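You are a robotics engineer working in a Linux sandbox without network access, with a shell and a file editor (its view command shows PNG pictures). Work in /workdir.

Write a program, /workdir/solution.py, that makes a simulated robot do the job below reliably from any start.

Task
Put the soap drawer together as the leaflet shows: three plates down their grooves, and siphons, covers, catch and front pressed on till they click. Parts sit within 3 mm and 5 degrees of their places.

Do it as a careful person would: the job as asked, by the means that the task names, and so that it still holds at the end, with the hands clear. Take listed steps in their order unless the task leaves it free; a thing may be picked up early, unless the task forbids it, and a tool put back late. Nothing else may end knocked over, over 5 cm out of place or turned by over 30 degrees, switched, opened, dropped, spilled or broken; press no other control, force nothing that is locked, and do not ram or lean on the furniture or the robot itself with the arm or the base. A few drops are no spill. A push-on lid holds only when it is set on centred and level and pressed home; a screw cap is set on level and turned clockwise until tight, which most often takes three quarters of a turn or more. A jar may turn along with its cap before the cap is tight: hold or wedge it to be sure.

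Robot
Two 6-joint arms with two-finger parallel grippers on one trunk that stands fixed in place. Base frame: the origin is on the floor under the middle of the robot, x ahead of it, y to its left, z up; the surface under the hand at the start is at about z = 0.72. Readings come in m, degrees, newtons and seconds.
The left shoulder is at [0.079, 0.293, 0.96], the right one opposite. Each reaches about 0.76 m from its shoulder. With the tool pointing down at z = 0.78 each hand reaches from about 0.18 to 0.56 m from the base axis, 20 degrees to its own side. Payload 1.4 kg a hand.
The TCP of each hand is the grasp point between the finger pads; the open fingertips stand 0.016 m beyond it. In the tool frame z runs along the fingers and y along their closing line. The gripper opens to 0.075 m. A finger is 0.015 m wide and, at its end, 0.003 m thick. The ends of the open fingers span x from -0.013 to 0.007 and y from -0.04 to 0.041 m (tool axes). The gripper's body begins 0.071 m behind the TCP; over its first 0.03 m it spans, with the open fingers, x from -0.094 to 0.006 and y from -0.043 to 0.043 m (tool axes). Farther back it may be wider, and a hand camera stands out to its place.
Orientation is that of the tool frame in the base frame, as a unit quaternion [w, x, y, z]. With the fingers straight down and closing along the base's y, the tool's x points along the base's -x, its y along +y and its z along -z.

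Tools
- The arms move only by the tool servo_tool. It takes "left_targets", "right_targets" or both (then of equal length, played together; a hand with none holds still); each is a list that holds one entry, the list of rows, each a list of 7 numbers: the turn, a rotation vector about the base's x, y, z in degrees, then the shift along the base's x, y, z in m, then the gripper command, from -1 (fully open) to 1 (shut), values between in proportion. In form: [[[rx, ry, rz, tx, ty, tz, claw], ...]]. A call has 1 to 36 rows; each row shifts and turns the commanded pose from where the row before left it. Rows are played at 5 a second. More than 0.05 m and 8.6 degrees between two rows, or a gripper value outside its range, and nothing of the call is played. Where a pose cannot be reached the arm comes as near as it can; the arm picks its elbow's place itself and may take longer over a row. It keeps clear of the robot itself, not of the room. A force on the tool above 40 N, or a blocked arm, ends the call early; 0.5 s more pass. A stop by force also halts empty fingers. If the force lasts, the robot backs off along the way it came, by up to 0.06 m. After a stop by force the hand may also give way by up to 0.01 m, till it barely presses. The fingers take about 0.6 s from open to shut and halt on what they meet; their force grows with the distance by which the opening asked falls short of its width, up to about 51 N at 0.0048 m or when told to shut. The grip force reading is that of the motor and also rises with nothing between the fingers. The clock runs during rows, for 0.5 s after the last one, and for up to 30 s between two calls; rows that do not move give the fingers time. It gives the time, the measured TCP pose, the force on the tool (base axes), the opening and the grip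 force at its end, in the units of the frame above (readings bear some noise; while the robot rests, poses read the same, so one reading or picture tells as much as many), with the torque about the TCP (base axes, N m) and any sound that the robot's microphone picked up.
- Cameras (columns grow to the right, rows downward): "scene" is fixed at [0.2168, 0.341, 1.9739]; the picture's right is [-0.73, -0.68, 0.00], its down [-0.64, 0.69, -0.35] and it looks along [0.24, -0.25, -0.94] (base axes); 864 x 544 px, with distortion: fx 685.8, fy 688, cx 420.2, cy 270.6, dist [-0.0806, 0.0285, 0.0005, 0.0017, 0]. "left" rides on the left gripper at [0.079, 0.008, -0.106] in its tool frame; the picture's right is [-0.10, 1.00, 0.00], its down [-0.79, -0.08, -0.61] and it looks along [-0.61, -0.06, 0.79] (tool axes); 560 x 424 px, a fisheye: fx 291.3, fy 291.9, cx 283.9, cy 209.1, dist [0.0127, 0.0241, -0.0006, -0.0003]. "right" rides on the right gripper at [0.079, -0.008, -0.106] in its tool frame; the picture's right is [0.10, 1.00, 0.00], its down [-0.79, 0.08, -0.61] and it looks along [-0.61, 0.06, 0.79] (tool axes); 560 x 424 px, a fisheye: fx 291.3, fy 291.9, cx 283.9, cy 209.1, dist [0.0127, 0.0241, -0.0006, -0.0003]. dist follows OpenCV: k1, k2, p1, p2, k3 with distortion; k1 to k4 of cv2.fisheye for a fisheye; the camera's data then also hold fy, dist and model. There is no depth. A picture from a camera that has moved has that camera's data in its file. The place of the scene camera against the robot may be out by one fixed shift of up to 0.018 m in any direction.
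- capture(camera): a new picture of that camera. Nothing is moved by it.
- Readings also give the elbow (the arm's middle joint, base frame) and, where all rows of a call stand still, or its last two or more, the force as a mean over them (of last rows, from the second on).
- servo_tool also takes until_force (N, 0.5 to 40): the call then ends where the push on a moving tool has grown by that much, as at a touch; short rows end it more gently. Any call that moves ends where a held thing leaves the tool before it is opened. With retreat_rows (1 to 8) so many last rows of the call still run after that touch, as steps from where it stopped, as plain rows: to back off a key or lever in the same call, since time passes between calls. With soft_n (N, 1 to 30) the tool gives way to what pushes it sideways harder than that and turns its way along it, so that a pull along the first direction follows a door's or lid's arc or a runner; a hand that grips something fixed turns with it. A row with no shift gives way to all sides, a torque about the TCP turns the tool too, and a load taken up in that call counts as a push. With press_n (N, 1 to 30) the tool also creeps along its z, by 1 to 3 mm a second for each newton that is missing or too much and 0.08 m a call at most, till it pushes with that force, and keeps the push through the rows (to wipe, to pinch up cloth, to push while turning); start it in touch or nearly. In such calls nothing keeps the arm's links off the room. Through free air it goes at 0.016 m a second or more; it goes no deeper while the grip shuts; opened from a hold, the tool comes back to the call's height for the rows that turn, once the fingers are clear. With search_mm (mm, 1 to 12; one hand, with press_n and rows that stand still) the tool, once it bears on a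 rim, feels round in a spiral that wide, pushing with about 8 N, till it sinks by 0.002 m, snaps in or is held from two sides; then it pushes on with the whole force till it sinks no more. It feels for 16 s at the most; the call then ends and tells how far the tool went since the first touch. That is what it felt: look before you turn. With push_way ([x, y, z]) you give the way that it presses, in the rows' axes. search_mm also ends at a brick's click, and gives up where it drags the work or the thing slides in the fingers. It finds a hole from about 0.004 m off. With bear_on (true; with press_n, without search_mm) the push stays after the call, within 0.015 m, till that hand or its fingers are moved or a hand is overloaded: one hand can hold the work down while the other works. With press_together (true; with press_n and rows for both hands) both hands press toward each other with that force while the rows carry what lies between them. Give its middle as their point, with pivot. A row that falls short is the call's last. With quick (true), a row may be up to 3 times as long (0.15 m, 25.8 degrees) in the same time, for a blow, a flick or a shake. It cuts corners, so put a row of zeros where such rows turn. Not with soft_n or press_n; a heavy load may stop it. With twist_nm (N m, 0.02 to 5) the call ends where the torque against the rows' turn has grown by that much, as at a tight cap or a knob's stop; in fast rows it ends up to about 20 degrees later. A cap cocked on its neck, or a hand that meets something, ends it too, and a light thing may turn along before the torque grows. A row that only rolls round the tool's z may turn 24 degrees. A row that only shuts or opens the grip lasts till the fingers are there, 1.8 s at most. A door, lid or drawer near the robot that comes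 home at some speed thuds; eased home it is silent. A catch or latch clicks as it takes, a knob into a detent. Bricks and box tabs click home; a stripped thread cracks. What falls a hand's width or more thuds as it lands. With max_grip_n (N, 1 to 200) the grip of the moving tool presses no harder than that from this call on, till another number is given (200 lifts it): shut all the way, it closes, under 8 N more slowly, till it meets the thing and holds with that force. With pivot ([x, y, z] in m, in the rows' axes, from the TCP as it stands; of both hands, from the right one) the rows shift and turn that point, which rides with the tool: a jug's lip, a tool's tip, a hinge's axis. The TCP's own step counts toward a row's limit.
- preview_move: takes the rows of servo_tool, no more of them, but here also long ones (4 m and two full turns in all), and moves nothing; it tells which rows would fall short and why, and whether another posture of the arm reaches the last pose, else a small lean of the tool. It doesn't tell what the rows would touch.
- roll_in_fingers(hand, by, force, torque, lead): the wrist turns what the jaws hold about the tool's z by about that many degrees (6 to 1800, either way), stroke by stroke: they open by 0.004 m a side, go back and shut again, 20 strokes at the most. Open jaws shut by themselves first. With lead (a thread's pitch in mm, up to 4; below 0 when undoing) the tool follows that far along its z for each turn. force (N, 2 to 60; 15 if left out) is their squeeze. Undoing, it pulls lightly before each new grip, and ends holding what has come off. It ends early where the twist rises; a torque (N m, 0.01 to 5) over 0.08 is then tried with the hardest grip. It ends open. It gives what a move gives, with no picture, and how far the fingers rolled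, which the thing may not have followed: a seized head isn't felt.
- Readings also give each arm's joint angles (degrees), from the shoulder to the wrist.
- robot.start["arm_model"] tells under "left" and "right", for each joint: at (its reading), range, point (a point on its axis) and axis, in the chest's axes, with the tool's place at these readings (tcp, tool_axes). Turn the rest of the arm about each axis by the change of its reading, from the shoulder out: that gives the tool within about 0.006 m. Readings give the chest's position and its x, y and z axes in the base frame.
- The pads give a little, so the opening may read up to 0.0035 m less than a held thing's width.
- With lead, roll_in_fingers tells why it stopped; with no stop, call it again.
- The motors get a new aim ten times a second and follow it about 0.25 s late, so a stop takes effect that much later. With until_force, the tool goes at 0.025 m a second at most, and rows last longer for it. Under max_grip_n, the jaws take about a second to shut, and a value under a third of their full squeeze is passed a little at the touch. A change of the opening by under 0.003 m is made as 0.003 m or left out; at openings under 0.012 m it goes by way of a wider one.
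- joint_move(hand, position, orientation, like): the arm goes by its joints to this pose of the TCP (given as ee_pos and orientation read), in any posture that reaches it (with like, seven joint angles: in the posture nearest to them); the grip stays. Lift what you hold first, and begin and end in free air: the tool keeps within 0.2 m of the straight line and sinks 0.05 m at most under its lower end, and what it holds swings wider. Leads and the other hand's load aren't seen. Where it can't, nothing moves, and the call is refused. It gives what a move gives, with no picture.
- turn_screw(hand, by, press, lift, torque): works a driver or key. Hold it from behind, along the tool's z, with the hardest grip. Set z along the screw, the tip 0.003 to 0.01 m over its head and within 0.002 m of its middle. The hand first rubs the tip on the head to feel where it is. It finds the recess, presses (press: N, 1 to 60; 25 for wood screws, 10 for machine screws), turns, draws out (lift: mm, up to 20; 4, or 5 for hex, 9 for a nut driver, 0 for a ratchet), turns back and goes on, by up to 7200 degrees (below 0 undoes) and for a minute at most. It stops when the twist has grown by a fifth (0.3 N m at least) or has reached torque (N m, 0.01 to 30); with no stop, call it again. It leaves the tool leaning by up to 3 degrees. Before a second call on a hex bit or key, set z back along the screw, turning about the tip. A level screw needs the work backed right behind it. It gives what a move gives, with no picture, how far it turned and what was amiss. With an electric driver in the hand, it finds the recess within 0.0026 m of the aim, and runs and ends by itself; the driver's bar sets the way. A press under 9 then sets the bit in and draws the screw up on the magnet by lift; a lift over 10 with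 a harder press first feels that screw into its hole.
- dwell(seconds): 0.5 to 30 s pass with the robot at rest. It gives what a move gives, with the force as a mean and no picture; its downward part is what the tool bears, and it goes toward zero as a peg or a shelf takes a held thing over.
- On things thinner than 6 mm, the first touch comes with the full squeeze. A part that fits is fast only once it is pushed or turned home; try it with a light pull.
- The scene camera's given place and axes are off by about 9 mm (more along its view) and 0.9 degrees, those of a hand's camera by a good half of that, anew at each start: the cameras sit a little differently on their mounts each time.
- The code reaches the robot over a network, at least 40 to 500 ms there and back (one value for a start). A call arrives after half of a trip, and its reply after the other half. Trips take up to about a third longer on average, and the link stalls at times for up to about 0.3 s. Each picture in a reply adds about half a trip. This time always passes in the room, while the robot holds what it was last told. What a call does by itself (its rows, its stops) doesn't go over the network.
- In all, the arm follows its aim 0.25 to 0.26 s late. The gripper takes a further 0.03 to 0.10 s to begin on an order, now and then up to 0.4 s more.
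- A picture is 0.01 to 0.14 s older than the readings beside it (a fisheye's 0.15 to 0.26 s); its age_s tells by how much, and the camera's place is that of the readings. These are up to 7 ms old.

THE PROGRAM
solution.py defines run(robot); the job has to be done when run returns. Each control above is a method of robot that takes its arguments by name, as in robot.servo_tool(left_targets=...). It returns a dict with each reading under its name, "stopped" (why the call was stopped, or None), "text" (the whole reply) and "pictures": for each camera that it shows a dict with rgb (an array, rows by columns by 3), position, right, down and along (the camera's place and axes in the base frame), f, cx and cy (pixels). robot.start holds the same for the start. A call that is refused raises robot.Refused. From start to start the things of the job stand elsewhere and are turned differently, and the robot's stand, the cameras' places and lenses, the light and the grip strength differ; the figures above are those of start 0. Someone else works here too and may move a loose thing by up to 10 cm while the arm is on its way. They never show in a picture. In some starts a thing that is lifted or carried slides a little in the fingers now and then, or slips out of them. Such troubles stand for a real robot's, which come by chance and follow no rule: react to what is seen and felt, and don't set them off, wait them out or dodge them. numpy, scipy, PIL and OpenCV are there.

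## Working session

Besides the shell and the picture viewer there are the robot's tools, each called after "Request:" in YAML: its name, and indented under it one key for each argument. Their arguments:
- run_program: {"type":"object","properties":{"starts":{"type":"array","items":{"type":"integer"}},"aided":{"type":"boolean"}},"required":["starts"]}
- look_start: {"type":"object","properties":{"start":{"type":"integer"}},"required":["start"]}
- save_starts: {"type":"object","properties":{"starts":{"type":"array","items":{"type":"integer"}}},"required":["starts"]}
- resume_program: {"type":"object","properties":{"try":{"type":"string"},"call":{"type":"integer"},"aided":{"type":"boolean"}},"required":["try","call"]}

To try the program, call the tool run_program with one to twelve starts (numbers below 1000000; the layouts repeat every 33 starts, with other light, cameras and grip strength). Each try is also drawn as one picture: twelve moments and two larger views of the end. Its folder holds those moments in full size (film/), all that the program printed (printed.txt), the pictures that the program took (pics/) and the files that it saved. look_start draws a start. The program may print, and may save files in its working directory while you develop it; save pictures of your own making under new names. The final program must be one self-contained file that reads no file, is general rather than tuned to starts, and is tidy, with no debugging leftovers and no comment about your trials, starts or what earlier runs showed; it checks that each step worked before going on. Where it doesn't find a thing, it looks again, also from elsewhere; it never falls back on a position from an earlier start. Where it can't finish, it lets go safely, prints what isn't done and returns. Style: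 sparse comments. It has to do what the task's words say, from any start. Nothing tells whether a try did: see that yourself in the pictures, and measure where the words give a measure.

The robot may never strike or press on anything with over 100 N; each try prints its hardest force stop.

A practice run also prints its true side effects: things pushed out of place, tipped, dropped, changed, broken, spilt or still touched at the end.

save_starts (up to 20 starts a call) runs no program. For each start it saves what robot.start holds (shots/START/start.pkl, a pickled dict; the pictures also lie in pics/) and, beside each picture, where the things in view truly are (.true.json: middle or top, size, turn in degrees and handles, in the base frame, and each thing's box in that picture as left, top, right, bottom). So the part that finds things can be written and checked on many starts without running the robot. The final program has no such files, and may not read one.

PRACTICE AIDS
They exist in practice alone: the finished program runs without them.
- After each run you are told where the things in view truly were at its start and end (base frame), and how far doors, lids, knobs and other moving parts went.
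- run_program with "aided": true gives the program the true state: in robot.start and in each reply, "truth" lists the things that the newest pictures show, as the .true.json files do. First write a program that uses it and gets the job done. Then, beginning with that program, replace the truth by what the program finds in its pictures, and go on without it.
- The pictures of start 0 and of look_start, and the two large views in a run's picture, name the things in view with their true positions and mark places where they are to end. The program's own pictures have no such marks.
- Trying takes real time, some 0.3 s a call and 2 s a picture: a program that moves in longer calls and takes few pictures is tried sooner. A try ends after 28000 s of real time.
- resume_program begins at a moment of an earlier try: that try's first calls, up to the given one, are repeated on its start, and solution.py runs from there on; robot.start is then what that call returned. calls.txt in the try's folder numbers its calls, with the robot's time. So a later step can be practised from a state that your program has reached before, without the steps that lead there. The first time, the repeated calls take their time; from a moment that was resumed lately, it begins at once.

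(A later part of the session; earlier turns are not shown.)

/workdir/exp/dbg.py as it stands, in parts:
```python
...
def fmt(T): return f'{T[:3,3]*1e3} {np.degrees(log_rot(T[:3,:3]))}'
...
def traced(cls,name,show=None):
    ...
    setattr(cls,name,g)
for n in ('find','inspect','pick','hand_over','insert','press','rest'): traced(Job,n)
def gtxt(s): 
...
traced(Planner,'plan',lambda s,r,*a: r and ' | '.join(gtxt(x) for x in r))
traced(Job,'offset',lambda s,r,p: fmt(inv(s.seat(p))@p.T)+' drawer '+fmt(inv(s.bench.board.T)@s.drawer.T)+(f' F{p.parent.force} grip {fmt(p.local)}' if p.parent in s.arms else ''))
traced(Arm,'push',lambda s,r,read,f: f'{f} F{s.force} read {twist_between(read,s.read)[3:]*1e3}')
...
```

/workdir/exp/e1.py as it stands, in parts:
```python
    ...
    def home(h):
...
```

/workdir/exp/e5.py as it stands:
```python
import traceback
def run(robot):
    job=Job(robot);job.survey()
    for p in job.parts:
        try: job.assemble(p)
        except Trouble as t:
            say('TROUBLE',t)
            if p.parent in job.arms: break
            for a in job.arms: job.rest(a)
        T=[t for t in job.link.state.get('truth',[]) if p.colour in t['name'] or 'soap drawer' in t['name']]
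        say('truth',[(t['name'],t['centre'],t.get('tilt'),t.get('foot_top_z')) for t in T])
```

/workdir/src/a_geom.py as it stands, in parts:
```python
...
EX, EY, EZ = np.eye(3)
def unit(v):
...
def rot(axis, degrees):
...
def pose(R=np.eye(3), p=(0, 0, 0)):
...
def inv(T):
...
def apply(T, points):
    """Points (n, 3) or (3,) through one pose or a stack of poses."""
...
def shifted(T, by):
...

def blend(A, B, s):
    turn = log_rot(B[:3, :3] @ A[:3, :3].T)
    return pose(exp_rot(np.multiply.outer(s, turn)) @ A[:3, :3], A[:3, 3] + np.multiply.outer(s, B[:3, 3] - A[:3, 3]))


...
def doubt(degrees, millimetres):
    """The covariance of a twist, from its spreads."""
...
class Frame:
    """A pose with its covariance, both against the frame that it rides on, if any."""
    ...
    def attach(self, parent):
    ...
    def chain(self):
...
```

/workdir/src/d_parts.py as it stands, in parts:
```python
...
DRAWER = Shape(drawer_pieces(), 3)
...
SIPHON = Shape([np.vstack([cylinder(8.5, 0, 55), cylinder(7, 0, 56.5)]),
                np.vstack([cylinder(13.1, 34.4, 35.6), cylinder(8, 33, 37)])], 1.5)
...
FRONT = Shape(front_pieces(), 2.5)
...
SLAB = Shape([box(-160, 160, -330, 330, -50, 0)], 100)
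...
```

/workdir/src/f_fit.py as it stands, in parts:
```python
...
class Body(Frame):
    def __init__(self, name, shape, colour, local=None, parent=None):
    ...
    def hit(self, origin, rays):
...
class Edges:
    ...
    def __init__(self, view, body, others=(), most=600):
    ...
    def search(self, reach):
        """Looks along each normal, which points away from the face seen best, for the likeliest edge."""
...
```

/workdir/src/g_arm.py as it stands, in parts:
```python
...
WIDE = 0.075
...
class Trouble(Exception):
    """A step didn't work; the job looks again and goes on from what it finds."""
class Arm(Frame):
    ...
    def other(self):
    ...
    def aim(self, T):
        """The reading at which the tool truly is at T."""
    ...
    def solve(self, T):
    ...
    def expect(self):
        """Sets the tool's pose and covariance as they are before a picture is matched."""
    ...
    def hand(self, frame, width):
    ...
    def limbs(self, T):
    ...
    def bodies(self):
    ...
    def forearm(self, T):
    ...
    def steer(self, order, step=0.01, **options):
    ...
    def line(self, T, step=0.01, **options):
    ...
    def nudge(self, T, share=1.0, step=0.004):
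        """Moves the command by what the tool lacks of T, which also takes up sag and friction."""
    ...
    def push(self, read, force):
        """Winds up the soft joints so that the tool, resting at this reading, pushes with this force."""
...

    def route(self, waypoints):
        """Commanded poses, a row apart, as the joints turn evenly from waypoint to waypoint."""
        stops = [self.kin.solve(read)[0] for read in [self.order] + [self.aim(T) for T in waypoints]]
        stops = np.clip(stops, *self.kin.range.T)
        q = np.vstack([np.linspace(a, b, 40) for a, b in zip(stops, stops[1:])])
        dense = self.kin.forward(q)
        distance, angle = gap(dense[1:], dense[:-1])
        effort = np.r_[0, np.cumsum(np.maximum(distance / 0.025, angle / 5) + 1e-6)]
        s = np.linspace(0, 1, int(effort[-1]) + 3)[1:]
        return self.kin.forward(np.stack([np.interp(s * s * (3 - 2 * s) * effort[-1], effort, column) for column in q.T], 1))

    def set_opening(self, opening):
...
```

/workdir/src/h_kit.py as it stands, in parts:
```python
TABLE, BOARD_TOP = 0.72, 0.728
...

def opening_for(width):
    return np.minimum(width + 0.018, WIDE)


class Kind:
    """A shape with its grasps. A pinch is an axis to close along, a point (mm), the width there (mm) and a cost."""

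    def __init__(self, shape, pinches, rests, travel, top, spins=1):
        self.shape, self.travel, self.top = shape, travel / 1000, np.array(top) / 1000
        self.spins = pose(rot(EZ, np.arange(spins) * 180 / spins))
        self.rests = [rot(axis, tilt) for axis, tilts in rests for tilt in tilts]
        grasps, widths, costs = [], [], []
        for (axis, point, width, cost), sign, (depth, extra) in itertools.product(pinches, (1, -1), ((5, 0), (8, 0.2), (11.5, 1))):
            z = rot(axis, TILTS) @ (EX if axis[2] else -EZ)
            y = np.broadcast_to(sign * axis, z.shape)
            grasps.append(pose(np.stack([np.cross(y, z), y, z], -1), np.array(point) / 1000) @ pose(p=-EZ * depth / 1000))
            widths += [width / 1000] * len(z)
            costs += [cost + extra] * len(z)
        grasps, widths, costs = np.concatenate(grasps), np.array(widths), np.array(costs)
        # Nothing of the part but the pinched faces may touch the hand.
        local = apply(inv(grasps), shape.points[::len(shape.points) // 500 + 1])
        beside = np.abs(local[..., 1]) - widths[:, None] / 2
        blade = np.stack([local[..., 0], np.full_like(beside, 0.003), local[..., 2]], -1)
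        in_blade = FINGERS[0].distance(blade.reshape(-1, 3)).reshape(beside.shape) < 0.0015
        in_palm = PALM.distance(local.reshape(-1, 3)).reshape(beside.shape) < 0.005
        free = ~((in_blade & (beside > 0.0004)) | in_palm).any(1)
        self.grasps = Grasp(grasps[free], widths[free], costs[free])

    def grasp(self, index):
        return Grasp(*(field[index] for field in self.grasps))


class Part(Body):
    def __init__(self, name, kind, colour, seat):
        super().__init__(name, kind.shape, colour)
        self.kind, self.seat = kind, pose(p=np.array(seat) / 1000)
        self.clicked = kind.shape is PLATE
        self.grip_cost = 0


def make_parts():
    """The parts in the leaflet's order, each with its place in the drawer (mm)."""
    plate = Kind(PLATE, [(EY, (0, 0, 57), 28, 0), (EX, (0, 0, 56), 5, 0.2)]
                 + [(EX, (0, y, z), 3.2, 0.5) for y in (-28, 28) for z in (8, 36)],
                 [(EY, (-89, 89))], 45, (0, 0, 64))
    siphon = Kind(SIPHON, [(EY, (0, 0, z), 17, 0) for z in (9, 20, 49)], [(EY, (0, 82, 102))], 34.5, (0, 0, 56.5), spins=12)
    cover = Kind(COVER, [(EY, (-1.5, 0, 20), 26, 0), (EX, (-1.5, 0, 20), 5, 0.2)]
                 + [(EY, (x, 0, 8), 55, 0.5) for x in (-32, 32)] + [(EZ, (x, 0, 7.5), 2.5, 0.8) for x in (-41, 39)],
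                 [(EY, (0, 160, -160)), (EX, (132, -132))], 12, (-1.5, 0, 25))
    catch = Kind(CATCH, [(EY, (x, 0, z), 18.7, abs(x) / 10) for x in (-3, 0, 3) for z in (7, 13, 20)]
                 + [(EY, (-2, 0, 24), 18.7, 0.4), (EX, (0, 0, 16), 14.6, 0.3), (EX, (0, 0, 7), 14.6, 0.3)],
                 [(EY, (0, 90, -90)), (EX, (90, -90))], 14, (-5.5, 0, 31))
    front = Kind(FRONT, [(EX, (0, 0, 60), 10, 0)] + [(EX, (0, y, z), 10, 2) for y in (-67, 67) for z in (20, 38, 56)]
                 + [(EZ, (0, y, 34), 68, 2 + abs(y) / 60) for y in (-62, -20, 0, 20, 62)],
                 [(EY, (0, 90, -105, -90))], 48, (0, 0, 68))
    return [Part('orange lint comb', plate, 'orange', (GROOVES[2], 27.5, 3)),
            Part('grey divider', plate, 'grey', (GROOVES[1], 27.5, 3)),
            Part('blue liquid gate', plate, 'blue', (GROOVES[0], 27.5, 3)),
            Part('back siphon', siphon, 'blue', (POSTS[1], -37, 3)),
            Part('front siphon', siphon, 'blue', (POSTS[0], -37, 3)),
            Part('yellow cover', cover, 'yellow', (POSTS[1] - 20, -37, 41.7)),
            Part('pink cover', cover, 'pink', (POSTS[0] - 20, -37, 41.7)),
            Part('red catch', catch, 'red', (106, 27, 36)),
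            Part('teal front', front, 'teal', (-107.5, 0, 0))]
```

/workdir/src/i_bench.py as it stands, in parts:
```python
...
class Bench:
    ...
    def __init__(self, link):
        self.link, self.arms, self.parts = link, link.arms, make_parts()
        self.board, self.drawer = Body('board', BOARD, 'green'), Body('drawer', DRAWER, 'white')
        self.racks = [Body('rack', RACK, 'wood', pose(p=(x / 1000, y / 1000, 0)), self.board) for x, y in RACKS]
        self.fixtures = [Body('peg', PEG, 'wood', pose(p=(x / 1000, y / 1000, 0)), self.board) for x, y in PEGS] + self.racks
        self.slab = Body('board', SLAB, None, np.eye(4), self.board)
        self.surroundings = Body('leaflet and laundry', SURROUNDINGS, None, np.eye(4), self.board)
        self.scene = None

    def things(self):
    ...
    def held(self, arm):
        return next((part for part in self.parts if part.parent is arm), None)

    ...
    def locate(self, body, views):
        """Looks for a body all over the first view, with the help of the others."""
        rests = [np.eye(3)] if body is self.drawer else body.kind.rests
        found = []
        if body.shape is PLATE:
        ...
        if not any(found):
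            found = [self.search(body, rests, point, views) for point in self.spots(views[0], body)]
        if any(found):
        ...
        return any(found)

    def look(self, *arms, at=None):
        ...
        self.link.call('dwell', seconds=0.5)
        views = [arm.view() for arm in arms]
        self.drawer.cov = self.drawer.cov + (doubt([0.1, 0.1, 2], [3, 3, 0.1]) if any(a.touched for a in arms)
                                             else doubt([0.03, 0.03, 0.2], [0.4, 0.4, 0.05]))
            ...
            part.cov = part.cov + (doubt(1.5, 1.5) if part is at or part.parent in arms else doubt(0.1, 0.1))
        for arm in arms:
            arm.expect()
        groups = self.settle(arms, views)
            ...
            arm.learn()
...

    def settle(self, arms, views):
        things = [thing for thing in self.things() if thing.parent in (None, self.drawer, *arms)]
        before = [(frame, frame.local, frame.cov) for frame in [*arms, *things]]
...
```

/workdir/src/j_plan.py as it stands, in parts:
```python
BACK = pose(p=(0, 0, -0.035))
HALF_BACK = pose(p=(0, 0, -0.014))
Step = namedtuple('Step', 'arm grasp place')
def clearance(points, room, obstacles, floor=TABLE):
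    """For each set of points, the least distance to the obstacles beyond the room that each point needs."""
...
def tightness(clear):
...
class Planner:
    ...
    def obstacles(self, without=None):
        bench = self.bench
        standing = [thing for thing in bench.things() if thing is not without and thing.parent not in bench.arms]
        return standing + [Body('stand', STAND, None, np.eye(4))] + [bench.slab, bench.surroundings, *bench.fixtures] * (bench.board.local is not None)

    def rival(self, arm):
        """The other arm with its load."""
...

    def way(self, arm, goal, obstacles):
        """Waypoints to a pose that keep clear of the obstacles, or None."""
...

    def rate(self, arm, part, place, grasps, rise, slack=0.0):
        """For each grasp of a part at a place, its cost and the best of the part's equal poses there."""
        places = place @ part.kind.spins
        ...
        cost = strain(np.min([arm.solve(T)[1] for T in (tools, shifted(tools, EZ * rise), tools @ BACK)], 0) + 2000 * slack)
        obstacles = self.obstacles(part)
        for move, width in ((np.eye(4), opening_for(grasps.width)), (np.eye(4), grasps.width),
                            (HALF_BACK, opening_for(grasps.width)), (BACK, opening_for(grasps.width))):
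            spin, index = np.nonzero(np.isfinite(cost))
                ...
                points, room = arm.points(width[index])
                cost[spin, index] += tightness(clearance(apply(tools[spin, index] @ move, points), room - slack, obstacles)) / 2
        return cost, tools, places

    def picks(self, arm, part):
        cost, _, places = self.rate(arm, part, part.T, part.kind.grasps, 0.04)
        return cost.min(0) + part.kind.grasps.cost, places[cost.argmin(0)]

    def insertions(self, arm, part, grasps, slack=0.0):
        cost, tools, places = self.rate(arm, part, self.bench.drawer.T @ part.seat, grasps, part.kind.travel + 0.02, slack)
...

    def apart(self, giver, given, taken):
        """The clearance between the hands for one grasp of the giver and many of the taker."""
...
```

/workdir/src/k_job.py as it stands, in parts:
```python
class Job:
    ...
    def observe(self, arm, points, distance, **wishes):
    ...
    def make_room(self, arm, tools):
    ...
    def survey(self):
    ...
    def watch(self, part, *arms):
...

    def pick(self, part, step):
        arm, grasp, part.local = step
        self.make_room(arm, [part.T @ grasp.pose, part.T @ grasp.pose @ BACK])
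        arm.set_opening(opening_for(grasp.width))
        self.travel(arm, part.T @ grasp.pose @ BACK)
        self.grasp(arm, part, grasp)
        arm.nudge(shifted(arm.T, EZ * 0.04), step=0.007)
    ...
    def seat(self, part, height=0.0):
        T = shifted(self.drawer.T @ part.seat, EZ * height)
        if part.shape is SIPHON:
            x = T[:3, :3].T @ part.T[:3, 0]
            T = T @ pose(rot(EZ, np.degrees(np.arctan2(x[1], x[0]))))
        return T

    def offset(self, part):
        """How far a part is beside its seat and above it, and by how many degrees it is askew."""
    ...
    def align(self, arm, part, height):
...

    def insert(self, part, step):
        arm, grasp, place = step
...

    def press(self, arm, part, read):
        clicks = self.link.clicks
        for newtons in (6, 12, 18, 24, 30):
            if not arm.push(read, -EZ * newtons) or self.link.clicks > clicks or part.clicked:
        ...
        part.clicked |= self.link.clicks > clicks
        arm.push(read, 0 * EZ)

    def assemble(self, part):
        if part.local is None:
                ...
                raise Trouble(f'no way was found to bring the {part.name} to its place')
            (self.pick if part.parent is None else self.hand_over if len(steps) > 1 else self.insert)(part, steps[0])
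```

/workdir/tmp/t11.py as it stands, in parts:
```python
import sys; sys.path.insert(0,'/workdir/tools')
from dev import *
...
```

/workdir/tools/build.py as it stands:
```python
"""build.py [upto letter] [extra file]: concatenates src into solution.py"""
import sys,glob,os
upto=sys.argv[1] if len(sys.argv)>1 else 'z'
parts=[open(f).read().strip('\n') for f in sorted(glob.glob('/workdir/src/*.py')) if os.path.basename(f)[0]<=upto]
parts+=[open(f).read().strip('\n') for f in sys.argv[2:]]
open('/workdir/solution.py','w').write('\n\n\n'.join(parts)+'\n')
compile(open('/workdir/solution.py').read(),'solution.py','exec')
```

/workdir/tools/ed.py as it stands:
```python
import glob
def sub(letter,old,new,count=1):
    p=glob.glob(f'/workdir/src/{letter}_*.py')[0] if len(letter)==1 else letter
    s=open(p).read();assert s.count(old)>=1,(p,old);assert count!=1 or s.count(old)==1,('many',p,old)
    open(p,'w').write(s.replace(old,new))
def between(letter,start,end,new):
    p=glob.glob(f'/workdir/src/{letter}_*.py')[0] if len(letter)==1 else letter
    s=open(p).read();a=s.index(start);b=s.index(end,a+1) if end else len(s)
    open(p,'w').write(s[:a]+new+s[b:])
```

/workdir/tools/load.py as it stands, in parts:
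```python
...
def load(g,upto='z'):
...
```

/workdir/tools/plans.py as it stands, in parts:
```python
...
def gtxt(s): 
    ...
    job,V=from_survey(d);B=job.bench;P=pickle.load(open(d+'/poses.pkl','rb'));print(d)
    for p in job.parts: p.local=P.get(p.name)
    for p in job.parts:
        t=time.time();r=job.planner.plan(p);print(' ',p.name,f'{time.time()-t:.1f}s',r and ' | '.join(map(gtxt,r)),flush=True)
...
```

View /workdir/start0/pics/000_scene.png

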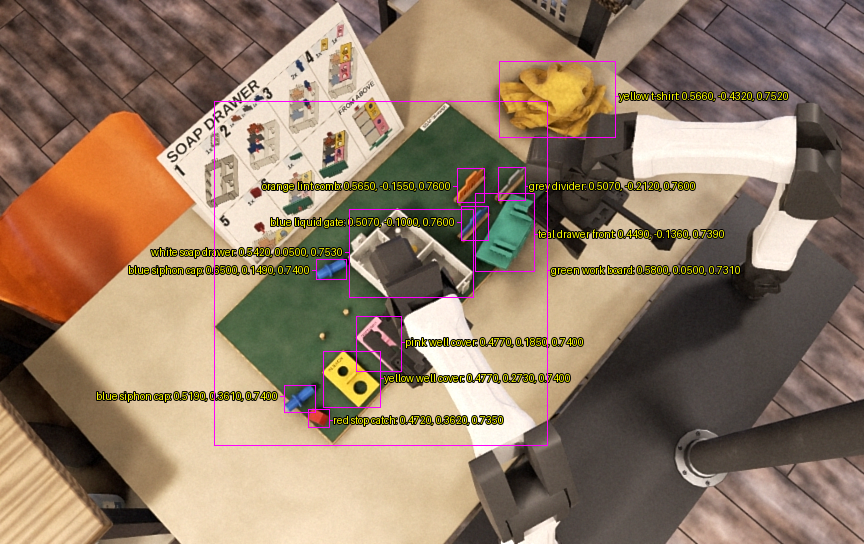

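```bash
cd /workdir && cat > /tmp/e.py <<'EOF'
import sys; sys.path.insert(0,'/workdir/tools')
from ed import *
sub('h','''    def __init__(self, shape, pinches, rests, travel, top, spins=1):
        self.shape, self.travel, self.top = shape, travel / 1000, np.array(top) / 1000''','''    def __init__(self, shape, pinches, rests, travel, engaged, spins=1):
        self.shape, self.travel, self.engaged = shape, travel / 1000, engaged / 1000''')
sub('h','''    """A shape with its grasps. A pinch is an axis to close along, a point (mm), the width there (mm) and a cost."""''',
'''    """A shape with its grasps, the ways that it can lie, and the heights (mm) at which it enters its seat and may be let go.

    A pinch is an axis to close along, a point (mm), the width there (mm) and a cost.
    """''')
sub('h','shape.points[::len(shape.points) // 500 + 1])','shape.points[::len(shape.points) // 700 + 1])')
sub('h','(in_blade & (beside > 0.0004))','(in_blade & (beside > 0.0004) & (beside < 0.025))')
sub('h','def __init__(self, name, kind, colour, seat):','def __init__(self, name, kind, colour, seat=(0, 0, 0)):')
sub('h','45, (0, 0, 64))','45, 12)')
sub('h','34.5, (0, 0, 56.5), spins','34.5, 18, spins')
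sub('h','12, (-1.5, 0, 25))','12, 0)')
sub('h','14, (-5.5, 0, 31))','14, 4)')
sub('h','48, (0, 0, 68))','48, 20)')
sub('h','[(EZ, (0, y, 34), 68, 2 + abs(y) / 60) for y in (-62, -20, 0, 20, 62)]','[(EZ, (x, y, 34), 68, 2 + abs(y) / 60) for x in (-3, 0, 3) for y in (-62, -30, 0, 30, 62)]')
sub('h','def make_parts():','''def make_drawer():
    return Part('drawer', Kind(DRAWER, [(EY, (x, -37, 39), 58, 0) for x in (-15, -8, -1)], [(EY, (0,))], 0, 0), 'white')


def make_parts():''')

sub('i',"Body('drawer', DRAWER, 'white')","make_drawer()")
sub('i',"next((part for part in self.parts if part.parent is arm), None)","next((thing for thing in self.things() if thing.parent is arm), None)")
sub('i','''        rests = [np.eye(3)] if body is self.drawer else body.kind.rests
''','')
sub('i','self.search(body, rests, point, views) for point','self.search(body, body.kind.rests, point, views) for point')
between('i','''        self.drawer.cov = self.drawer.cov + (''','''        for arm in arms:
            arm.expect()''','''        for thing in self.things():
            if thing.parent in arms or (thing is at and thing is not self.drawer):
                thing.cov = thing.cov + doubt(1.5, 1.5)
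            elif thing is self.drawer and any(arm.touched for arm in arms):
                thing.cov = thing.cov + doubt([0.1, 0.1, 2], [3, 3, 0.1])
            elif thing.parent is None:
                thing.cov = thing.cov + doubt([0.03, 0.03, 0.2], [0.3, 0.3, 0.05])
''')
sub('i',"if thing.parent in (None, self.drawer, *arms)]","if thing.chain()[-1] not in set(self.arms) - set(arms)]")

sub('j',"if thing is not without and thing.parent not in bench.arms]","if not {without, *bench.arms} & set(thing.chain())]")
between('j','    def rival(','    def way(','''    def load(self, arm):
        return [thing for thing in self.bench.things() if arm in thing.chain()]

    def rival(self, arm):
        return arm.other.bodies() + self.load(arm.other)

    def free(self, arm, tools, obstacles, loaded=True):
        """The clearance of the hand, its load and the forearm at each of these poses."""
        points, room = arm.points(arm.width)
        for thing in self.load(arm) * loaded:
            some = thing.shape.points[::len(thing.shape.points) // 120 + 1]
            points, room = np.vstack([points, apply(inv(arm.T) @ thing.T, some)]), np.r_[room, np.full(len(some), 0.002)]
        return np.minimum(clearance(apply(tools, points), room, obstacles), clearance(arm.forearm(tools), 0.045, obstacles))

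''')
sub('j','''room - slack, obstacles)) / 2
        return cost, tools, places
''','''room - slack, obstacles)) / 2
        middle, index = apply(place, part.shape.middle), np.isfinite(cost)
        sights = apply(tools[index], arm.camera[:3, 3]) - middle
        cost[index] += np.any([body.hit(middle, sights) < 1 for body in obstacles], 0)
        return cost, tools, places
''')
between('j','    def insertions(','    def apart(','''    def lean(self, arm, tools):
        """The sine of the angle by which the wrist stands beside the fingertips."""
        return np.linalg.norm(unit(arm.solve(tools)[2][..., 2, :] - tools[..., :3, 3])[..., :2], axis=-1)

    def insertions(self, arm, part, grasps, slack=0.0, pressing=False):
        """For each grasp, the cost of seating a part with it, or of setting it on for another grasp to press."""
        costs, spots = [], []
        for height in {0, 0 if pressing else part.kind.engaged}:
            place = shifted(self.bench.drawer.T @ part.seat, EZ * height)
            cost, tools, places = self.rate(arm, part, place, grasps, 0 if pressing else part.kind.travel + 0.02 - height, slack)
            costs.append(cost + (12 if pressing else 4) * self.lean(arm, tools) ** 2 + (height > 0))
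            spots.append(places)
        cost = np.vstack(costs)
        return cost.min(0) + 3 * grasps.cost, np.vstack(spots)[cost.argmin(0)]

    def workplaces(self):
        """Places for the drawer on the table before the board, where both hands reach it upright, the best first."""
        bench, uniform = self.bench, self.random.uniform
        edge = apply(bench.board.T, SLAB.corners)[:, 0].min()
        x, y, yaw = edge - uniform(0.09, 0.135, 400), uniform(-0.1, 0.15, 400), uniform(70, 110, 400)
        places = pose(rot(EZ, yaw), np.c_[x, y, np.full(400, TABLE)])
        outline = np.vstack([DRAWER.points[::12], apply(bench.parts[-1].seat, FRONT.points[::12])])
        clear = clearance(apply(places, outline), 0.01, self.obstacles(bench.drawer), floor=0)
        cost = 10 * (x + np.abs(y)) + np.abs(yaw - 90) / 100 + 5 * tightness(clear)
        return places[np.argsort(cost)[:min(5, np.isfinite(cost).sum())]]

    def removal(self, thing, places):
        """The steps that pick a thing up and put it down at the first of these places that allows it."""
        picks = {arm: self.picks(arm, thing)[0] for arm in self.bench.arms}
        for place in places:
            costs = {arm: cost + self.rate(arm, thing, place, thing.kind.grasps, 0.04)[0][0] for arm, cost in picks.items()}
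            arm = min(costs, key=lambda arm: costs[arm].min())
            if np.isfinite(costs[arm].min()):
                return [Step(arm, thing.kind.grasp(costs[arm].argmin()), T) for T in (thing.T, place)]
        raise Trouble(f'no way was found to move the {thing.name}')

''')

sub('g','''    def route(self, waypoints):''','''    def lower(self, depth):
        """Sinks by this much at most, till the load rests."""
        for _ in range(round(depth / 0.004)):
            height = self.read[2, 3]
            self.steer(shifted(self.order, -EZ * 0.004))
            if height - self.read[2, 3] < 0.002:
                break

    def route(self, waypoints):''')

between('k','    def insert(self','    def press(self','''    def post_lookout(self, arm, part, place, tools):
        """Sends the free hand to where it sees a part enter its seat, across the working hand's own line of sight."""
        ahead = [body for T in tools for body in arm.hand(Frame(T), WIDE) + arm.limbs(T)]
        points = apply(place, part.shape.points[::len(part.shape.points) // 16])
        arm.other.set_opening(WIDE)
        self.observe(arm.other, points, 0.14 + part.shape.radius, across=points.mean(0) - (tools[0] @ arm.camera)[:3, 3], avoid=ahead)

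    def insert(self, part, step):
        arm, grasp, place = step
        travel, low = part.kind.travel, place[2, 3] - self.seat(part)[2, 3]
        seated, entry = place @ grasp.pose, shifted(place, EZ * (travel - low))
        hover = shifted(entry @ grasp.pose, EZ * 0.02)
        self.make_room(arm, [seated, hover, seated @ BACK])
        self.travel(arm, hover)
        self.post_lookout(arm, part, entry, [seated, seated @ BACK])
        for _ in range(4):
            self.align(arm, part, travel + 0.004)
            for height in (travel - 0.009, (travel + low) / 2 - 0.005, low):
                arm.nudge(self.seat(part, height) @ inv(part.local))
                arm.touched = True
                self.watch(part, arm, arm.other)
                if self.offset(part)[1] > height + 0.005:
                    break
            if self.offset(part)[1] < travel - 0.007:
                break
            arm.line(shifted(arm.T, EZ * 0.008))
        else:
            raise Trouble(f'the {part.name} does not go in')
        if low < 0.001 and self.planner.lean(arm, arm.T) < 0.4:
            self.press(arm, part)
        self.release(arm, part, self.drawer)
        self.watch(part, arm, arm.other)

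    def release(self, arm, part, support):
        part.attach(support)
        arm.set_opening(opening_for(arm.width))
        arm.nudge(arm.T @ BACK, step=0.007)
        arm.touched = True

    def press_anew(self, part):
        """Takes a part that sits on its seat from above, and presses it home."""
        options = [(*self.planner.insertions(arm, part, part.kind.grasps, pressing=True), arm) for arm in self.arms]
        cost, places, arm = min(options, key=lambda option: option[0].min())
        if np.isinf(cost.min()):
            raise Trouble(f'no hand can press the {part.name}')
        grasp, place = part.kind.grasp(cost.argmin()), places[cost.argmin()]
        part.T = part.T @ inv(self.seat(part)) @ place
        self.approach(arm, part, grasp)
        self.post_lookout(arm, part, place, [place @ grasp.pose])
        self.grasp(arm, part, grasp, arm.other)
        self.press(arm, part)
        self.release(arm, part, self.drawer)
        self.watch(part, arm, arm.other)

    def move_drawer(self, places):
        drawer = self.drawer
        pick, (arm, _, place) = self.planner.removal(drawer, places)
        self.pick(drawer, pick)
        self.make_room(arm, [place @ inv(drawer.local)])
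        self.travel(arm, shifted(place, EZ * 0.025) @ inv(drawer.local))
        self.watch(drawer, arm)
        arm.nudge(shifted(place, EZ * 0.006) @ inv(drawer.local))
        arm.lower(0.02)
        self.release(arm, drawer, None)
        drawer.local = pose(rot(EZ, heading(drawer.T)), (*drawer.T[:2, 3], place[2, 3]))
        drawer.cov = doubt([0.1, 0.1, 2], [3, 3, 0.3])
        self.watch(drawer, arm)

''')
sub('k','''    def press(self, arm, part, read):
        clicks = self.link.clicks
''','''    def press(self, arm, part):
        clicks, read = self.link.clicks, arm.aim(shifted(arm.T, -EZ * self.offset(part)[1]))
''')
sub('k','''        arm.push(read, 0 * EZ)
''','''        arm.push(read, 0 * EZ)
        self.watch(part, arm, arm.other)
''')
sub('k','''    def pick(self, part, step):
        arm, grasp, part.local = step
        self.make_room(arm, [part.T @ grasp.pose, part.T @ grasp.pose @ BACK])
        arm.set_opening(opening_for(grasp.width))
        self.travel(arm, part.T @ grasp.pose @ BACK)
''','''    def approach(self, arm, part, grasp):
        self.make_room(arm, [part.T @ grasp.pose, part.T @ grasp.pose @ BACK])
        arm.set_opening(opening_for(grasp.width))
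        self.travel(arm, part.T @ grasp.pose @ BACK)

    def pick(self, part, step):
        arm, grasp, part.T = step
        self.approach(arm, part, grasp)
''')
sub('k','''        if part.shape is SIPHON:
            x = T[:3, :3].T @ part.T[:3, 0]
            T = T @ pose(rot(EZ, np.degrees(np.arctan2(x[1], x[0]))))
        return T
''','''        return T @ pose(rot(EZ, heading(inv(T) @ part.T))) if part.shape is SIPHON else T
''')
sub('k','''(part, steps[0])
''','''(part, steps[0])
        if not part.clicked:
            self.press_anew(part)
''')
sub('a','def blend(','''def heading(T):
    return np.degrees(np.arctan2(T[1, 0], T[0, 0]))


def blend(''')
sub('exp/dbg.py',"'press','rest')","'press','rest','press_anew','move_drawer','release')")
sub('exp/dbg.py',"traced(Job,'offset',lambda s,r,p: fmt(inv(s.seat(p))@p.T)+","traced(Planner,'removal',lambda s,r,*a: ' | '.join(gtxt(x) for x in r)+fmt(r[1].place))\ntraced(Job,'watch',lambda s,r,p,*a: fmt(inv(s.seat(p))@p.T)+")
sub('exp/e5.py',"job.survey()\n","job.survey();home=job.drawer.T;job.move_drawer(job.planner.workplaces())\n")
sub('tools/plans.py',"    for p in job.parts:\n        t=","    t=time.time();r=job.planner.removal(B.drawer,job.planner.workplaces());print('  drawer',' | '.join(map(gtxt,r)),fmt(r[1].place),round(time.time()-t,1));B.drawer.local=r[1].place\n    for p in job.parts:\n        t=")
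EOF
python3 /tmp/e.py && cd tools && time python3 plans.py ../runs/008_start{0,9,10,12,24}
```

```text
../runs/008_start0
  drawer right w58 at[-12 -37  43] z[0.7, 0.0, -0.7] xz-0.7 r59 | right w58 at[-12 -37  43] z[0.1, 0.7, -0.7] xz-0.7 r43 [284.7   9.9 720. ] [ 0.   0.  84.2] 0.1
  orange lint comb 0.1s right w28 at[-4  0 64] z[0.5, -0.0, -0.9] xz-0.5 r57 | right w28 at[-4  0 64] z[0.1, 0.5, -0.9] xz-0.5 r63
  grey divider 0.1s right w28 at[-1  0 62] z[0.2, 0.0, -1.0] xz-0.2 r43 | right w28 at[-1  0 62] z[0.0, 0.1, -1.0] xz-0.1 r52
  blue liquid gate 0.2s right w28 at[-1  0 62] z[0.2, 0.0, -1.0] xz-0.2 r34 | right w28 at[-1  0 62] z[0.0, 0.1, -1.0] xz-0.1 r57
  back siphon 0.6s left w17 at[ 9  0 56] z[0.2, -0.5, -0.8] xz-0.4 r15 | left w17 at[ 9  0 56] z[-0.1, -0.8, -0.6] xz0.8 r18
  front siphon 0.5s left w17 at[-6  0 54] z[0.0, -0.4, -0.9] xz0.4 r22 | left w17 at[-6  0 54] z[-0.3, -0.7, -0.6] xz-0.8 r38
  yellow cover 2.1s left w5 at[-2 -1 28] z[-0.0, 0.1, -1.0] xz0.1 r42 | right w55 at[-36   0   5] z[-0.2, 0.8, -0.5] xz-0.9 r35 | left w26 at[ 0  0 28] z[0.2, -0.9, -0.4] xz-0.9 r27 | left w26 at[ 0  0 28] z[-0.0, -0.1, -1.0] xz-0.1 r52
  pink cover 0.1s right w26 at[-11   0  27] z[0.8, 0.0, -0.6] xz-0.8 r14 | right w26 at[-11   0  27] z[0.1, 0.8, -0.6] xz-0.8 r32
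  red catch 0.7s left w19 at[11  0 28] z[0.7, 0.3, -0.7] xz-0.7 r38 | left w19 at[11  0 28] z[-0.1, -0.7, -0.7] xz0.7 r28
  teal front 1.0s right w68 at[ 14 -62  34] z[-0.3, -0.1, -1.0] xz0.0 r14 | left w10 at[ 0  2 68] z[0.2, -0.7, -0.6] xz-0.1 r40 | left w10 at[ 0  2 68] z[0.3, -0.0, -1.0] xz0.3 r3
../runs/008_start9
  drawer right w58 at[-12 -37  43] z[0.7, 0.0, -0.7] xz-0.7 r66 | right w58 at[-12 -37  43] z[0.0, 0.7, -0.7] xz-0.7 r52 [338.    7.2 720. ] [ 0.   0.  89.3] 0.1
  orange lint comb 0.1s right w28 at[-4  0 64] z[0.5, -0.0, -0.9] xz-0.5 r48 | right w28 at[-4  0 64] z[0.0, 0.5, -0.9] xz-0.5 r71
  grey divider 0.1s right w28 at[-1  0 62] z[0.2, -0.0, -1.0] xz-0.2 r30 | right w28 at[-1  0 62] z[0.0, 0.1, -1.0] xz-0.1 r47
  blue liquid gate 0.1s right w28 at[-1  0 62] z[0.2, -0.0, -1.0] xz-0.2 r24 | right w28 at[-1  0 62] z[0.0, 0.1, -1.0] xz-0.1 r53
  back siphon 0.6s right w17 at[-10   0  14] z[0.6, -0.2, -0.8] xz-0.6 r14 | left w17 at[ 0  0 54] z[-0.2, -0.8, -0.5] xz-0.8 r41 | left w17 at[ 0  0 54] z[0.0, 0.0, -1.0] xz0.0 r41
  front siphon 0.5s left w17 at[-4  0 52] z[0.2, 0.3, -0.9] xz0.4 r31 | left w17 at[-4  0 52] z[-0.4, -0.7, -0.5] xz-0.9 r25
  yellow cover 0.4s left w26 at[-3  0 28] z[0.1, 0.0, -1.0] xz-0.1 r37 | right w55 at[36  0  6] z[-0.1, 0.8, -0.5] xz-0.8 r45 | left w26 at[ 0  0 28] z[-0.1, -0.9, -0.4] xz0.9 r24 | left w26 at[ 0  0 28] z[-0.0, -0.1, -1.0] xz-0.1 r47
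  pink cover 2.3s left w26 at[-7  0 30] z[0.5, -0.0, -0.9] xz-0.5 r62 | right w55 at[37  0  6] z[0.1, 0.9, -0.4] xz-0.9 r35 | left w26 at[ 1  0 28] z[-0.0, -0.6, -0.8] xz0.6 r41 | left w26 at[ 1  0 28] z[-0.0, -0.3, -1.0] xz-0.3 r46
  red catch 0.7s left w19 at[14  0  3] z[0.4, 0.1, -0.9] xz-0.4 r72 | right w19 at[-5  0 31] z[-0.2, 1.0, -0.2] xz-1.0 r14 | right w19 at[-5  0 31] z[0.0, 0.4, -0.9] xz-0.4 r58
  teal front 0.3s right w10 at[ 0  1 65] z[0.0, -0.3, -1.0] xz-0.3 r23 | right w10 at[ 0  1 65] z[0.3, -0.0, -1.0] xz-0.3 r57
../runs/008_start10
  drawer right w58 at[-12 -37  43] z[0.7, 0.0, -0.7] xz-0.7 r61 | right w58 at[-12 -37  43] z[0.1, 0.7, -0.7] xz-0.7 r41 [276.5   9.9 720. ] [ 0.   0.  84.2] 0.1
  orange lint comb 0.1s right w28 at[-1  0 62] z[0.2, -0.0, -1.0] xz-0.2 r20 | right w28 at[-1  0 62] z[0.0, 0.1, -1.0] xz-0.1 r45
  grey divider 0.1s right w28 at[-1  0 62] z[0.2, 0.0, -1.0] xz-0.2 r45 | right w28 at[-1  0 62] z[0.0, 0.1, -1.0] xz-0.1 r52
  blue liquid gate 0.2s right w28 at[-1  0 62] z[0.2, -0.0, -1.0] xz-0.2 r35 | right w28 at[-1  0 62] z[0.0, 0.1, -1.0] xz-0.1 r58
  back siphon 0.5s left w17 at[-4  0 53] z[0.5, 0.3, -0.8] xz-0.6 r57 | left w17 at[-4  0 53] z[-0.4, -0.6, -0.7] xz0.7 r41
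  front siphon 0.6s left w17 at[-5  0  8] z[0.0, -0.0, -1.0] xz-0.0 r57 | right w17 at[ 0  0 54] z[0.1, 0.9, -0.4] xz0.9 r16 | right w17 at[ 0  0 54] z[0.0, 0.0, -1.0] xz0.0 r43
  yellow cover 0.1s left w26 at[ 1  0 28] z[-0.3, -0.0, -1.0] xz0.3 r11 | left w26 at[ 1  0 28] z[-0.0, -0.3, -1.0] xz0.3 r2
  pink cover 0.1s right w26 at[-11   0  27] z[0.8, 0.0, -0.6] xz-0.8 r12 | right w26 at[-11   0  27] z[0.1, 0.8, -0.6] xz-0.8 r30
  red catch 0.5s left w19 at[ 1  0 25] z[-0.1, 0.0, -1.0] xz0.1 r31 | left w19 at[ 1  0 25] z[-0.0, -0.1, -1.0] xz0.1 r4
  teal front 0.5s left w68 at[14 62 34] z[0.4, -0.1, -0.9] xz0.0 r28 | right w10 at[ 0  1 65] z[0.1, 0.6, -0.8] xz0.0 r42 | right w10 at[ 0  1 65] z[0.1, -0.0, -1.0] xz-0.1 r50
../runs/008_start12
  drawer right w58 at[ -5 -37  43] z[0.7, -0.0, -0.7] xz-0.7 r57 | right w58 at[ -5 -37  43] z[0.1, 0.7, -0.7] xz-0.7 r44 [286.3   9.9 720. ] [ 0.   0.  84.2] 0.1
  orange lint comb 0.1s right w28 at[-3  0 64] z[0.4, -0.0, -0.9] xz-0.4 r48 | right w28 at[-3  0 64] z[0.0, 0.4, -0.9] xz-0.4 r68
  grey divider 0.1s right w28 at[-1  0 62] z[0.2, 0.0, -1.0] xz-0.2 r44 | right w28 at[-1  0 62] z[0.0, 0.1, -1.0] xz-0.1 r51
  blue liquid gate 0.2s right w28 at[-1  0 62] z[0.2, 0.0, -1.0] xz-0.2 r34 | right w28 at[-1  0 62] z[0.0, 0.1, -1.0] xz-0.1 r57
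  back siphon 0.7s right w17 at[-10   0  14] z[0.6, 0.2, -0.8] xz-0.6 r27 | left w17 at[ 0  0 54] z[-0.2, -0.8, -0.5] xz-0.8 r41 | left w17 at[ 0  0 54] z[0.0, 0.0, -1.0] xz0.0 r46
  front siphon 0.6s left w17 at[-7  0 58] z[0.7, 0.2, -0.7] xz-0.7 r49 | left w17 at[-7  0 58] z[-0.5, -0.4, -0.8] xz0.6 r29
  yellow cover 0.7s left w26 at[-3  0 28] z[0.1, -0.0, -1.0] xz-0.1 r52 | right w55 at[37  0  6] z[-0.1, 0.8, -0.6] xz-0.8 r38 | left w26 at[ 1  0 28] z[-0.2, -0.8, -0.6] xz0.7 r38 | left w26 at[ 1  0 28] z[-0.0, -0.3, -1.0] xz-0.3 r58
  pink cover 0.1s right w26 at[-11   0  27] z[0.8, -0.0, -0.6] xz-0.8 r10 | right w26 at[-11   0  27] z[0.1, 0.8, -0.6] xz-0.8 r32
  red catch 0.6s left w19 at[13  0 26] z[0.3, -0.4, -0.9] xz0.5 r23 | left w19 at[13  0 26] z[-0.1, -0.9, -0.5] xz-0.9 r26
  teal front 2.7s left w68 at[ 9 36 34] z[-0.2, -0.7, -0.7] xz-0.7 r36 | right w10 at[ 0  0 65] z[0.4, 0.7, -0.6] xz0.0 r33 | right w10 at[ 0  0 65] z[0.0, 0.0, -1.0] xz0.0 r50
../runs/008_start24
  drawer right w58 at[-12 -37  43] z[0.7, -0.0, -0.7] xz-0.7 r63 | right w58 at[-12 -37  43] z[0.0, 0.7, -0.7] xz-0.7 r52 [347.    7.2 720. ] [ 0.   0.  89.3] 0.1
  orange lint comb 0.1s right w28 at[-4  0 64] z[0.5, -0.0, -0.8] xz-0.5 r49 | right w28 at[-4  0 64] z[0.0, 0.5, -0.9] xz-0.5 r70
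  grey divider 0.1s right w28 at[-1  0 62] z[0.2, 0.0, -1.0] xz-0.2 r26 | right w28 at[-1  0 62] z[0.0, 0.1, -1.0] xz-0.1 r46
  blue liquid gate 0.1s right w28 at[-1  0 62] z[0.2, -0.0, -1.0] xz-0.2 r21 | right w28 at[-1  0 62] z[0.0, 0.1, -1.0] xz-0.1 r52
  back siphon 0.5s None
      pick left 0
      end left 78 1.7 left w17 at[ 0  0 54] z[0.0, 0.0, -1.0] xz0.0 r39
      pick right 0
      end right 64 1.9 right w17 at[ 0  0 54] z[0.0, 0.0, -1.0] xz0.0 r25
  front siphon 0.5s left w17 at[-4  0 52] z[-0.2, -0.3, -0.9] xz0.4 r16 | left w17 at[-4  0 52] z[-0.4, -0.7, -0.5] xz-0.9 r24
  yellow cover 0.8s left w5 at[-2  1 28] z[-0.0, -0.1, -1.0] xz-0.1 r31 | right w55 at[-37   0   9] z[-0.4, 0.8, -0.5] xz0.9 r19 | left w26 at[ 0  0 28] z[0.3, -0.6, -0.8] xz-0.6 r62 | left w26 at[ 0  0 28] z[-0.0, -0.1, -1.0] xz-0.1 r46
  pink cover 0.4s left w5 at[-2  4 27] z[-0.0, -0.5, -0.9] xz-0.5 r35 | right w55 at[-37   0   9] z[-0.1, 0.8, -0.6] xz0.7 r37 | left w26 at[ 1  0 28] z[0.3, -0.6, -0.8] xz-0.6 r47 | left w26 at[ 1  0 28] z[-0.0, -0.3, -1.0] xz-0.3 r45
  red catch 0.5s left w15 at[ 0  2 27] z[0.0, -0.1, -1.0] xz-0.1 r36 | left w15 at[ 0  2 27] z[0.1, -0.0, -1.0] xz-0.1 r57
  teal front 1.8s right w68 at[ 7 32 34] z[0.2, 0.5, -0.9] xz0.5 r19 | left w10 at[ 0  1 65] z[-0.3, -0.9, -0.4] xz0.8 r16 | left w10 at[ 0  1 65] z[0.1, -0.0, -1.0] xz-0.1 r26
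real	0m33.314s
user	0m28.136s
sys	0m5.080s
```

```bash
cd /workdir && cat > /tmp/e.py <<'EOF'
import sys; sys.path.insert(0,'/workdir/tools')
from ed import *
sub('h','''def opening_for(width):
    return np.minimum(width + 0.018, WIDE)''','''def opening_for(width, spare=TAKING):
    return np.minimum(width + spare, WIDE)''')
sub('h','TILTS =','TAKING, LEAVING = 0.016, 0.008\nTILTS =')
sub('j','grasps, rise, slack=0.0):\n        """For each grasp of a part at','grasps, rise, spare=TAKING, slack=0.0):\n        """For each grasp of a part at')
sub('j','''        obstacles = self.obstacles(part)
        for move, width in ((np.eye(4), opening_for(grasps.width)), (np.eye(4), grasps.width),
                            (HALF_BACK, opening_for(grasps.width)), (BACK, opening_for(grasps.width))):''','''        obstacles, opening = self.obstacles(part), opening_for(grasps.width, spare)
        for move, width in ((np.eye(4), opening), (np.eye(4), grasps.width), (HALF_BACK, opening), (BACK, opening)):''')
sub('j','for body in obstacles], 0)\n        return cost, tools','for body in obstacles], 0) + np.maximum(0, 1 - 2 * unit(sights)[:, 2])\n        return cost, tools')
sub('j','0.02 - height, slack)','0.02 - height, LEAVING, slack)')
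sub('k','''        part.attach(support)
        arm.set_opening(opening_for(arm.width))''','''        part.attach(support)
        arm.set_opening(opening_for(arm.width, LEAVING))''')
EOF
python3 /tmp/e.py && cd tools && time python3 plans.py ../runs/008_start{0,24} | cut -c1-230; cd .. ; python3 tools/build.py z exp/dbg.py exp/e5.py
```

```text
../runs/008_start0
  drawer right w58 at[-17 -37  44] z[0.4, 0.0, -0.9] xz-0.4 r22 | right w58 at[-17 -37  44] z[0.0, 0.4, -0.9] xz-0.4 r61 [284.7   9.9 720. ] [ 0.   0.  84.2] 0.1
  orange lint comb 0.1s right w28 at[-4  0 64] z[0.5, -0.0, -0.9] xz-0.5 r57 | right w28 at[-4  0 64] z[0.1, 0.5, -0.9] xz-0.5 r63
  grey divider 0.1s right w28 at[-1  0 62] z[0.2, 0.0, -1.0] xz-0.2 r43 | right w28 at[-1  0 62] z[0.0, 0.1, -1.0] xz-0.1 r52
  blue liquid gate 0.2s right w28 at[-1  0 62] z[0.2, 0.0, -1.0] xz-0.2 r34 | right w28 at[-1  0 62] z[0.0, 0.1, -1.0] xz-0.1 r57
  back siphon 0.7s left w17 at[ 9  0 56] z[0.2, -0.5, -0.8] xz-0.4 r15 | left w17 at[ 9  0 56] z[-0.1, -0.8, -0.6] xz0.8 r18
  front siphon 0.6s left w17 at[-6  0 54] z[0.0, -0.4, -0.9] xz0.4 r22 | left w17 at[-6  0 54] z[-0.3, -0.7, -0.6] xz-0.8 r38
  yellow cover 0.1s left w5 at[-2  1 28] z[-0.0, -0.1, -1.0] xz-0.1 r36 | left w5 at[-2  1 28] z[0.1, -0.0, -1.0] xz-0.1 r53
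  pink cover 0.1s left w5 at[-2  1 28] z[-0.0, -0.1, -1.0] xz-0.1 r45 | left w5 at[-2  1 28] z[0.1, -0.0, -1.0] xz-0.1 r43
  red catch 0.7s left w19 at[11  0 28] z[0.7, 0.3, -0.7] xz-0.7 r38 | left w19 at[11  0 28] z[-0.1, -0.7, -0.7] xz0.7 r28
  teal front 1.1s right w68 at[ 14 -62  34] z[-0.3, -0.1, -1.0] xz0.0 r14 | left w10 at[ 0  2 68] z[0.2, -0.5, -0.9] xz-0.1 r59 | left w10 at[ 0  2 68] z[0.3, -0.0, -1.0] xz0.3 r3
../runs/008_start24
  drawer right w58 at[-17 -37  44] z[0.4, -0.0, -0.9] xz-0.4 r25 | right w58 at[-17 -37  44] z[0.0, 0.4, -0.9] xz-0.4 r63 [347.    7.2 720. ] [ 0.   0.  89.3] 0.1
  orange lint comb 0.1s right w28 at[-4  0 64] z[0.5, -0.0, -0.8] xz-0.5 r49 | right w28 at[-4  0 64] z[0.0, 0.5, -0.9] xz-0.5 r70
  grey divider 0.1s right w28 at[-1  0 62] z[0.2, 0.0, -1.0] xz-0.2 r26 | right w28 at[-1  0 62] z[0.0, 0.1, -1.0] xz-0.1 r46
  blue liquid gate 0.1s right w28 at[-1  0 62] z[0.2, -0.0, -1.0] xz-0.2 r21 | right w28 at[-1  0 62] z[0.0, 0.1, -1.0] xz-0.1 r52
  back siphon 0.5s None
      pick left 0
      end left 78 1.7 left w17 at[ 0  0 54] z[0.0, 0.0, -1.0] xz0.0 r39
      pick right 0
      end right 64 1.9 right w17 at[ 0  0 54] z[0.0, 0.0, -1.0] xz0.0 r25
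  front siphon 0.5s left w17 at[-4  0 52] z[-0.2, -0.3, -0.9] xz0.4 r16 | left w17 at[-4  0 52] z[-0.4, -0.7, -0.5] xz-0.9 r24
  yellow cover 0.1s left w5 at[-2  2 28] z[-0.0, -0.3, -1.0] xz-0.3 r35 | left w5 at[-2  2 28] z[0.3, -0.0, -1.0] xz-0.3 r57
  pink cover 0.1s left w5 at[-2  2 28] z[-0.0, -0.3, -1.0] xz-0.3 r19 | left w5 at[-2  2 28] z[0.3, -0.0, -1.0] xz-0.3 r45
  red catch 0.5s left w15 at[ 0  0 28] z[0.0, -0.0, -1.0] xz-0.0 r36 | left w15 at[ 0  0 28] z[0.0, 0.0, -1.0] xz0.0 r50
  teal front 1.9s right w68 at[ 7 32 34] z[0.2, 0.5, -0.9] xz0.5 r19 | left w10 at[ 0  1 65] z[-0.2, -0.3, -1.0] xz0.3 r19 | left w10 at[ 0  1 65] z[0.3, -0.0, -1.0] xz-0.3 r35
real	0m12.008s
user	0m9.888s
sys	0m2.071s
```

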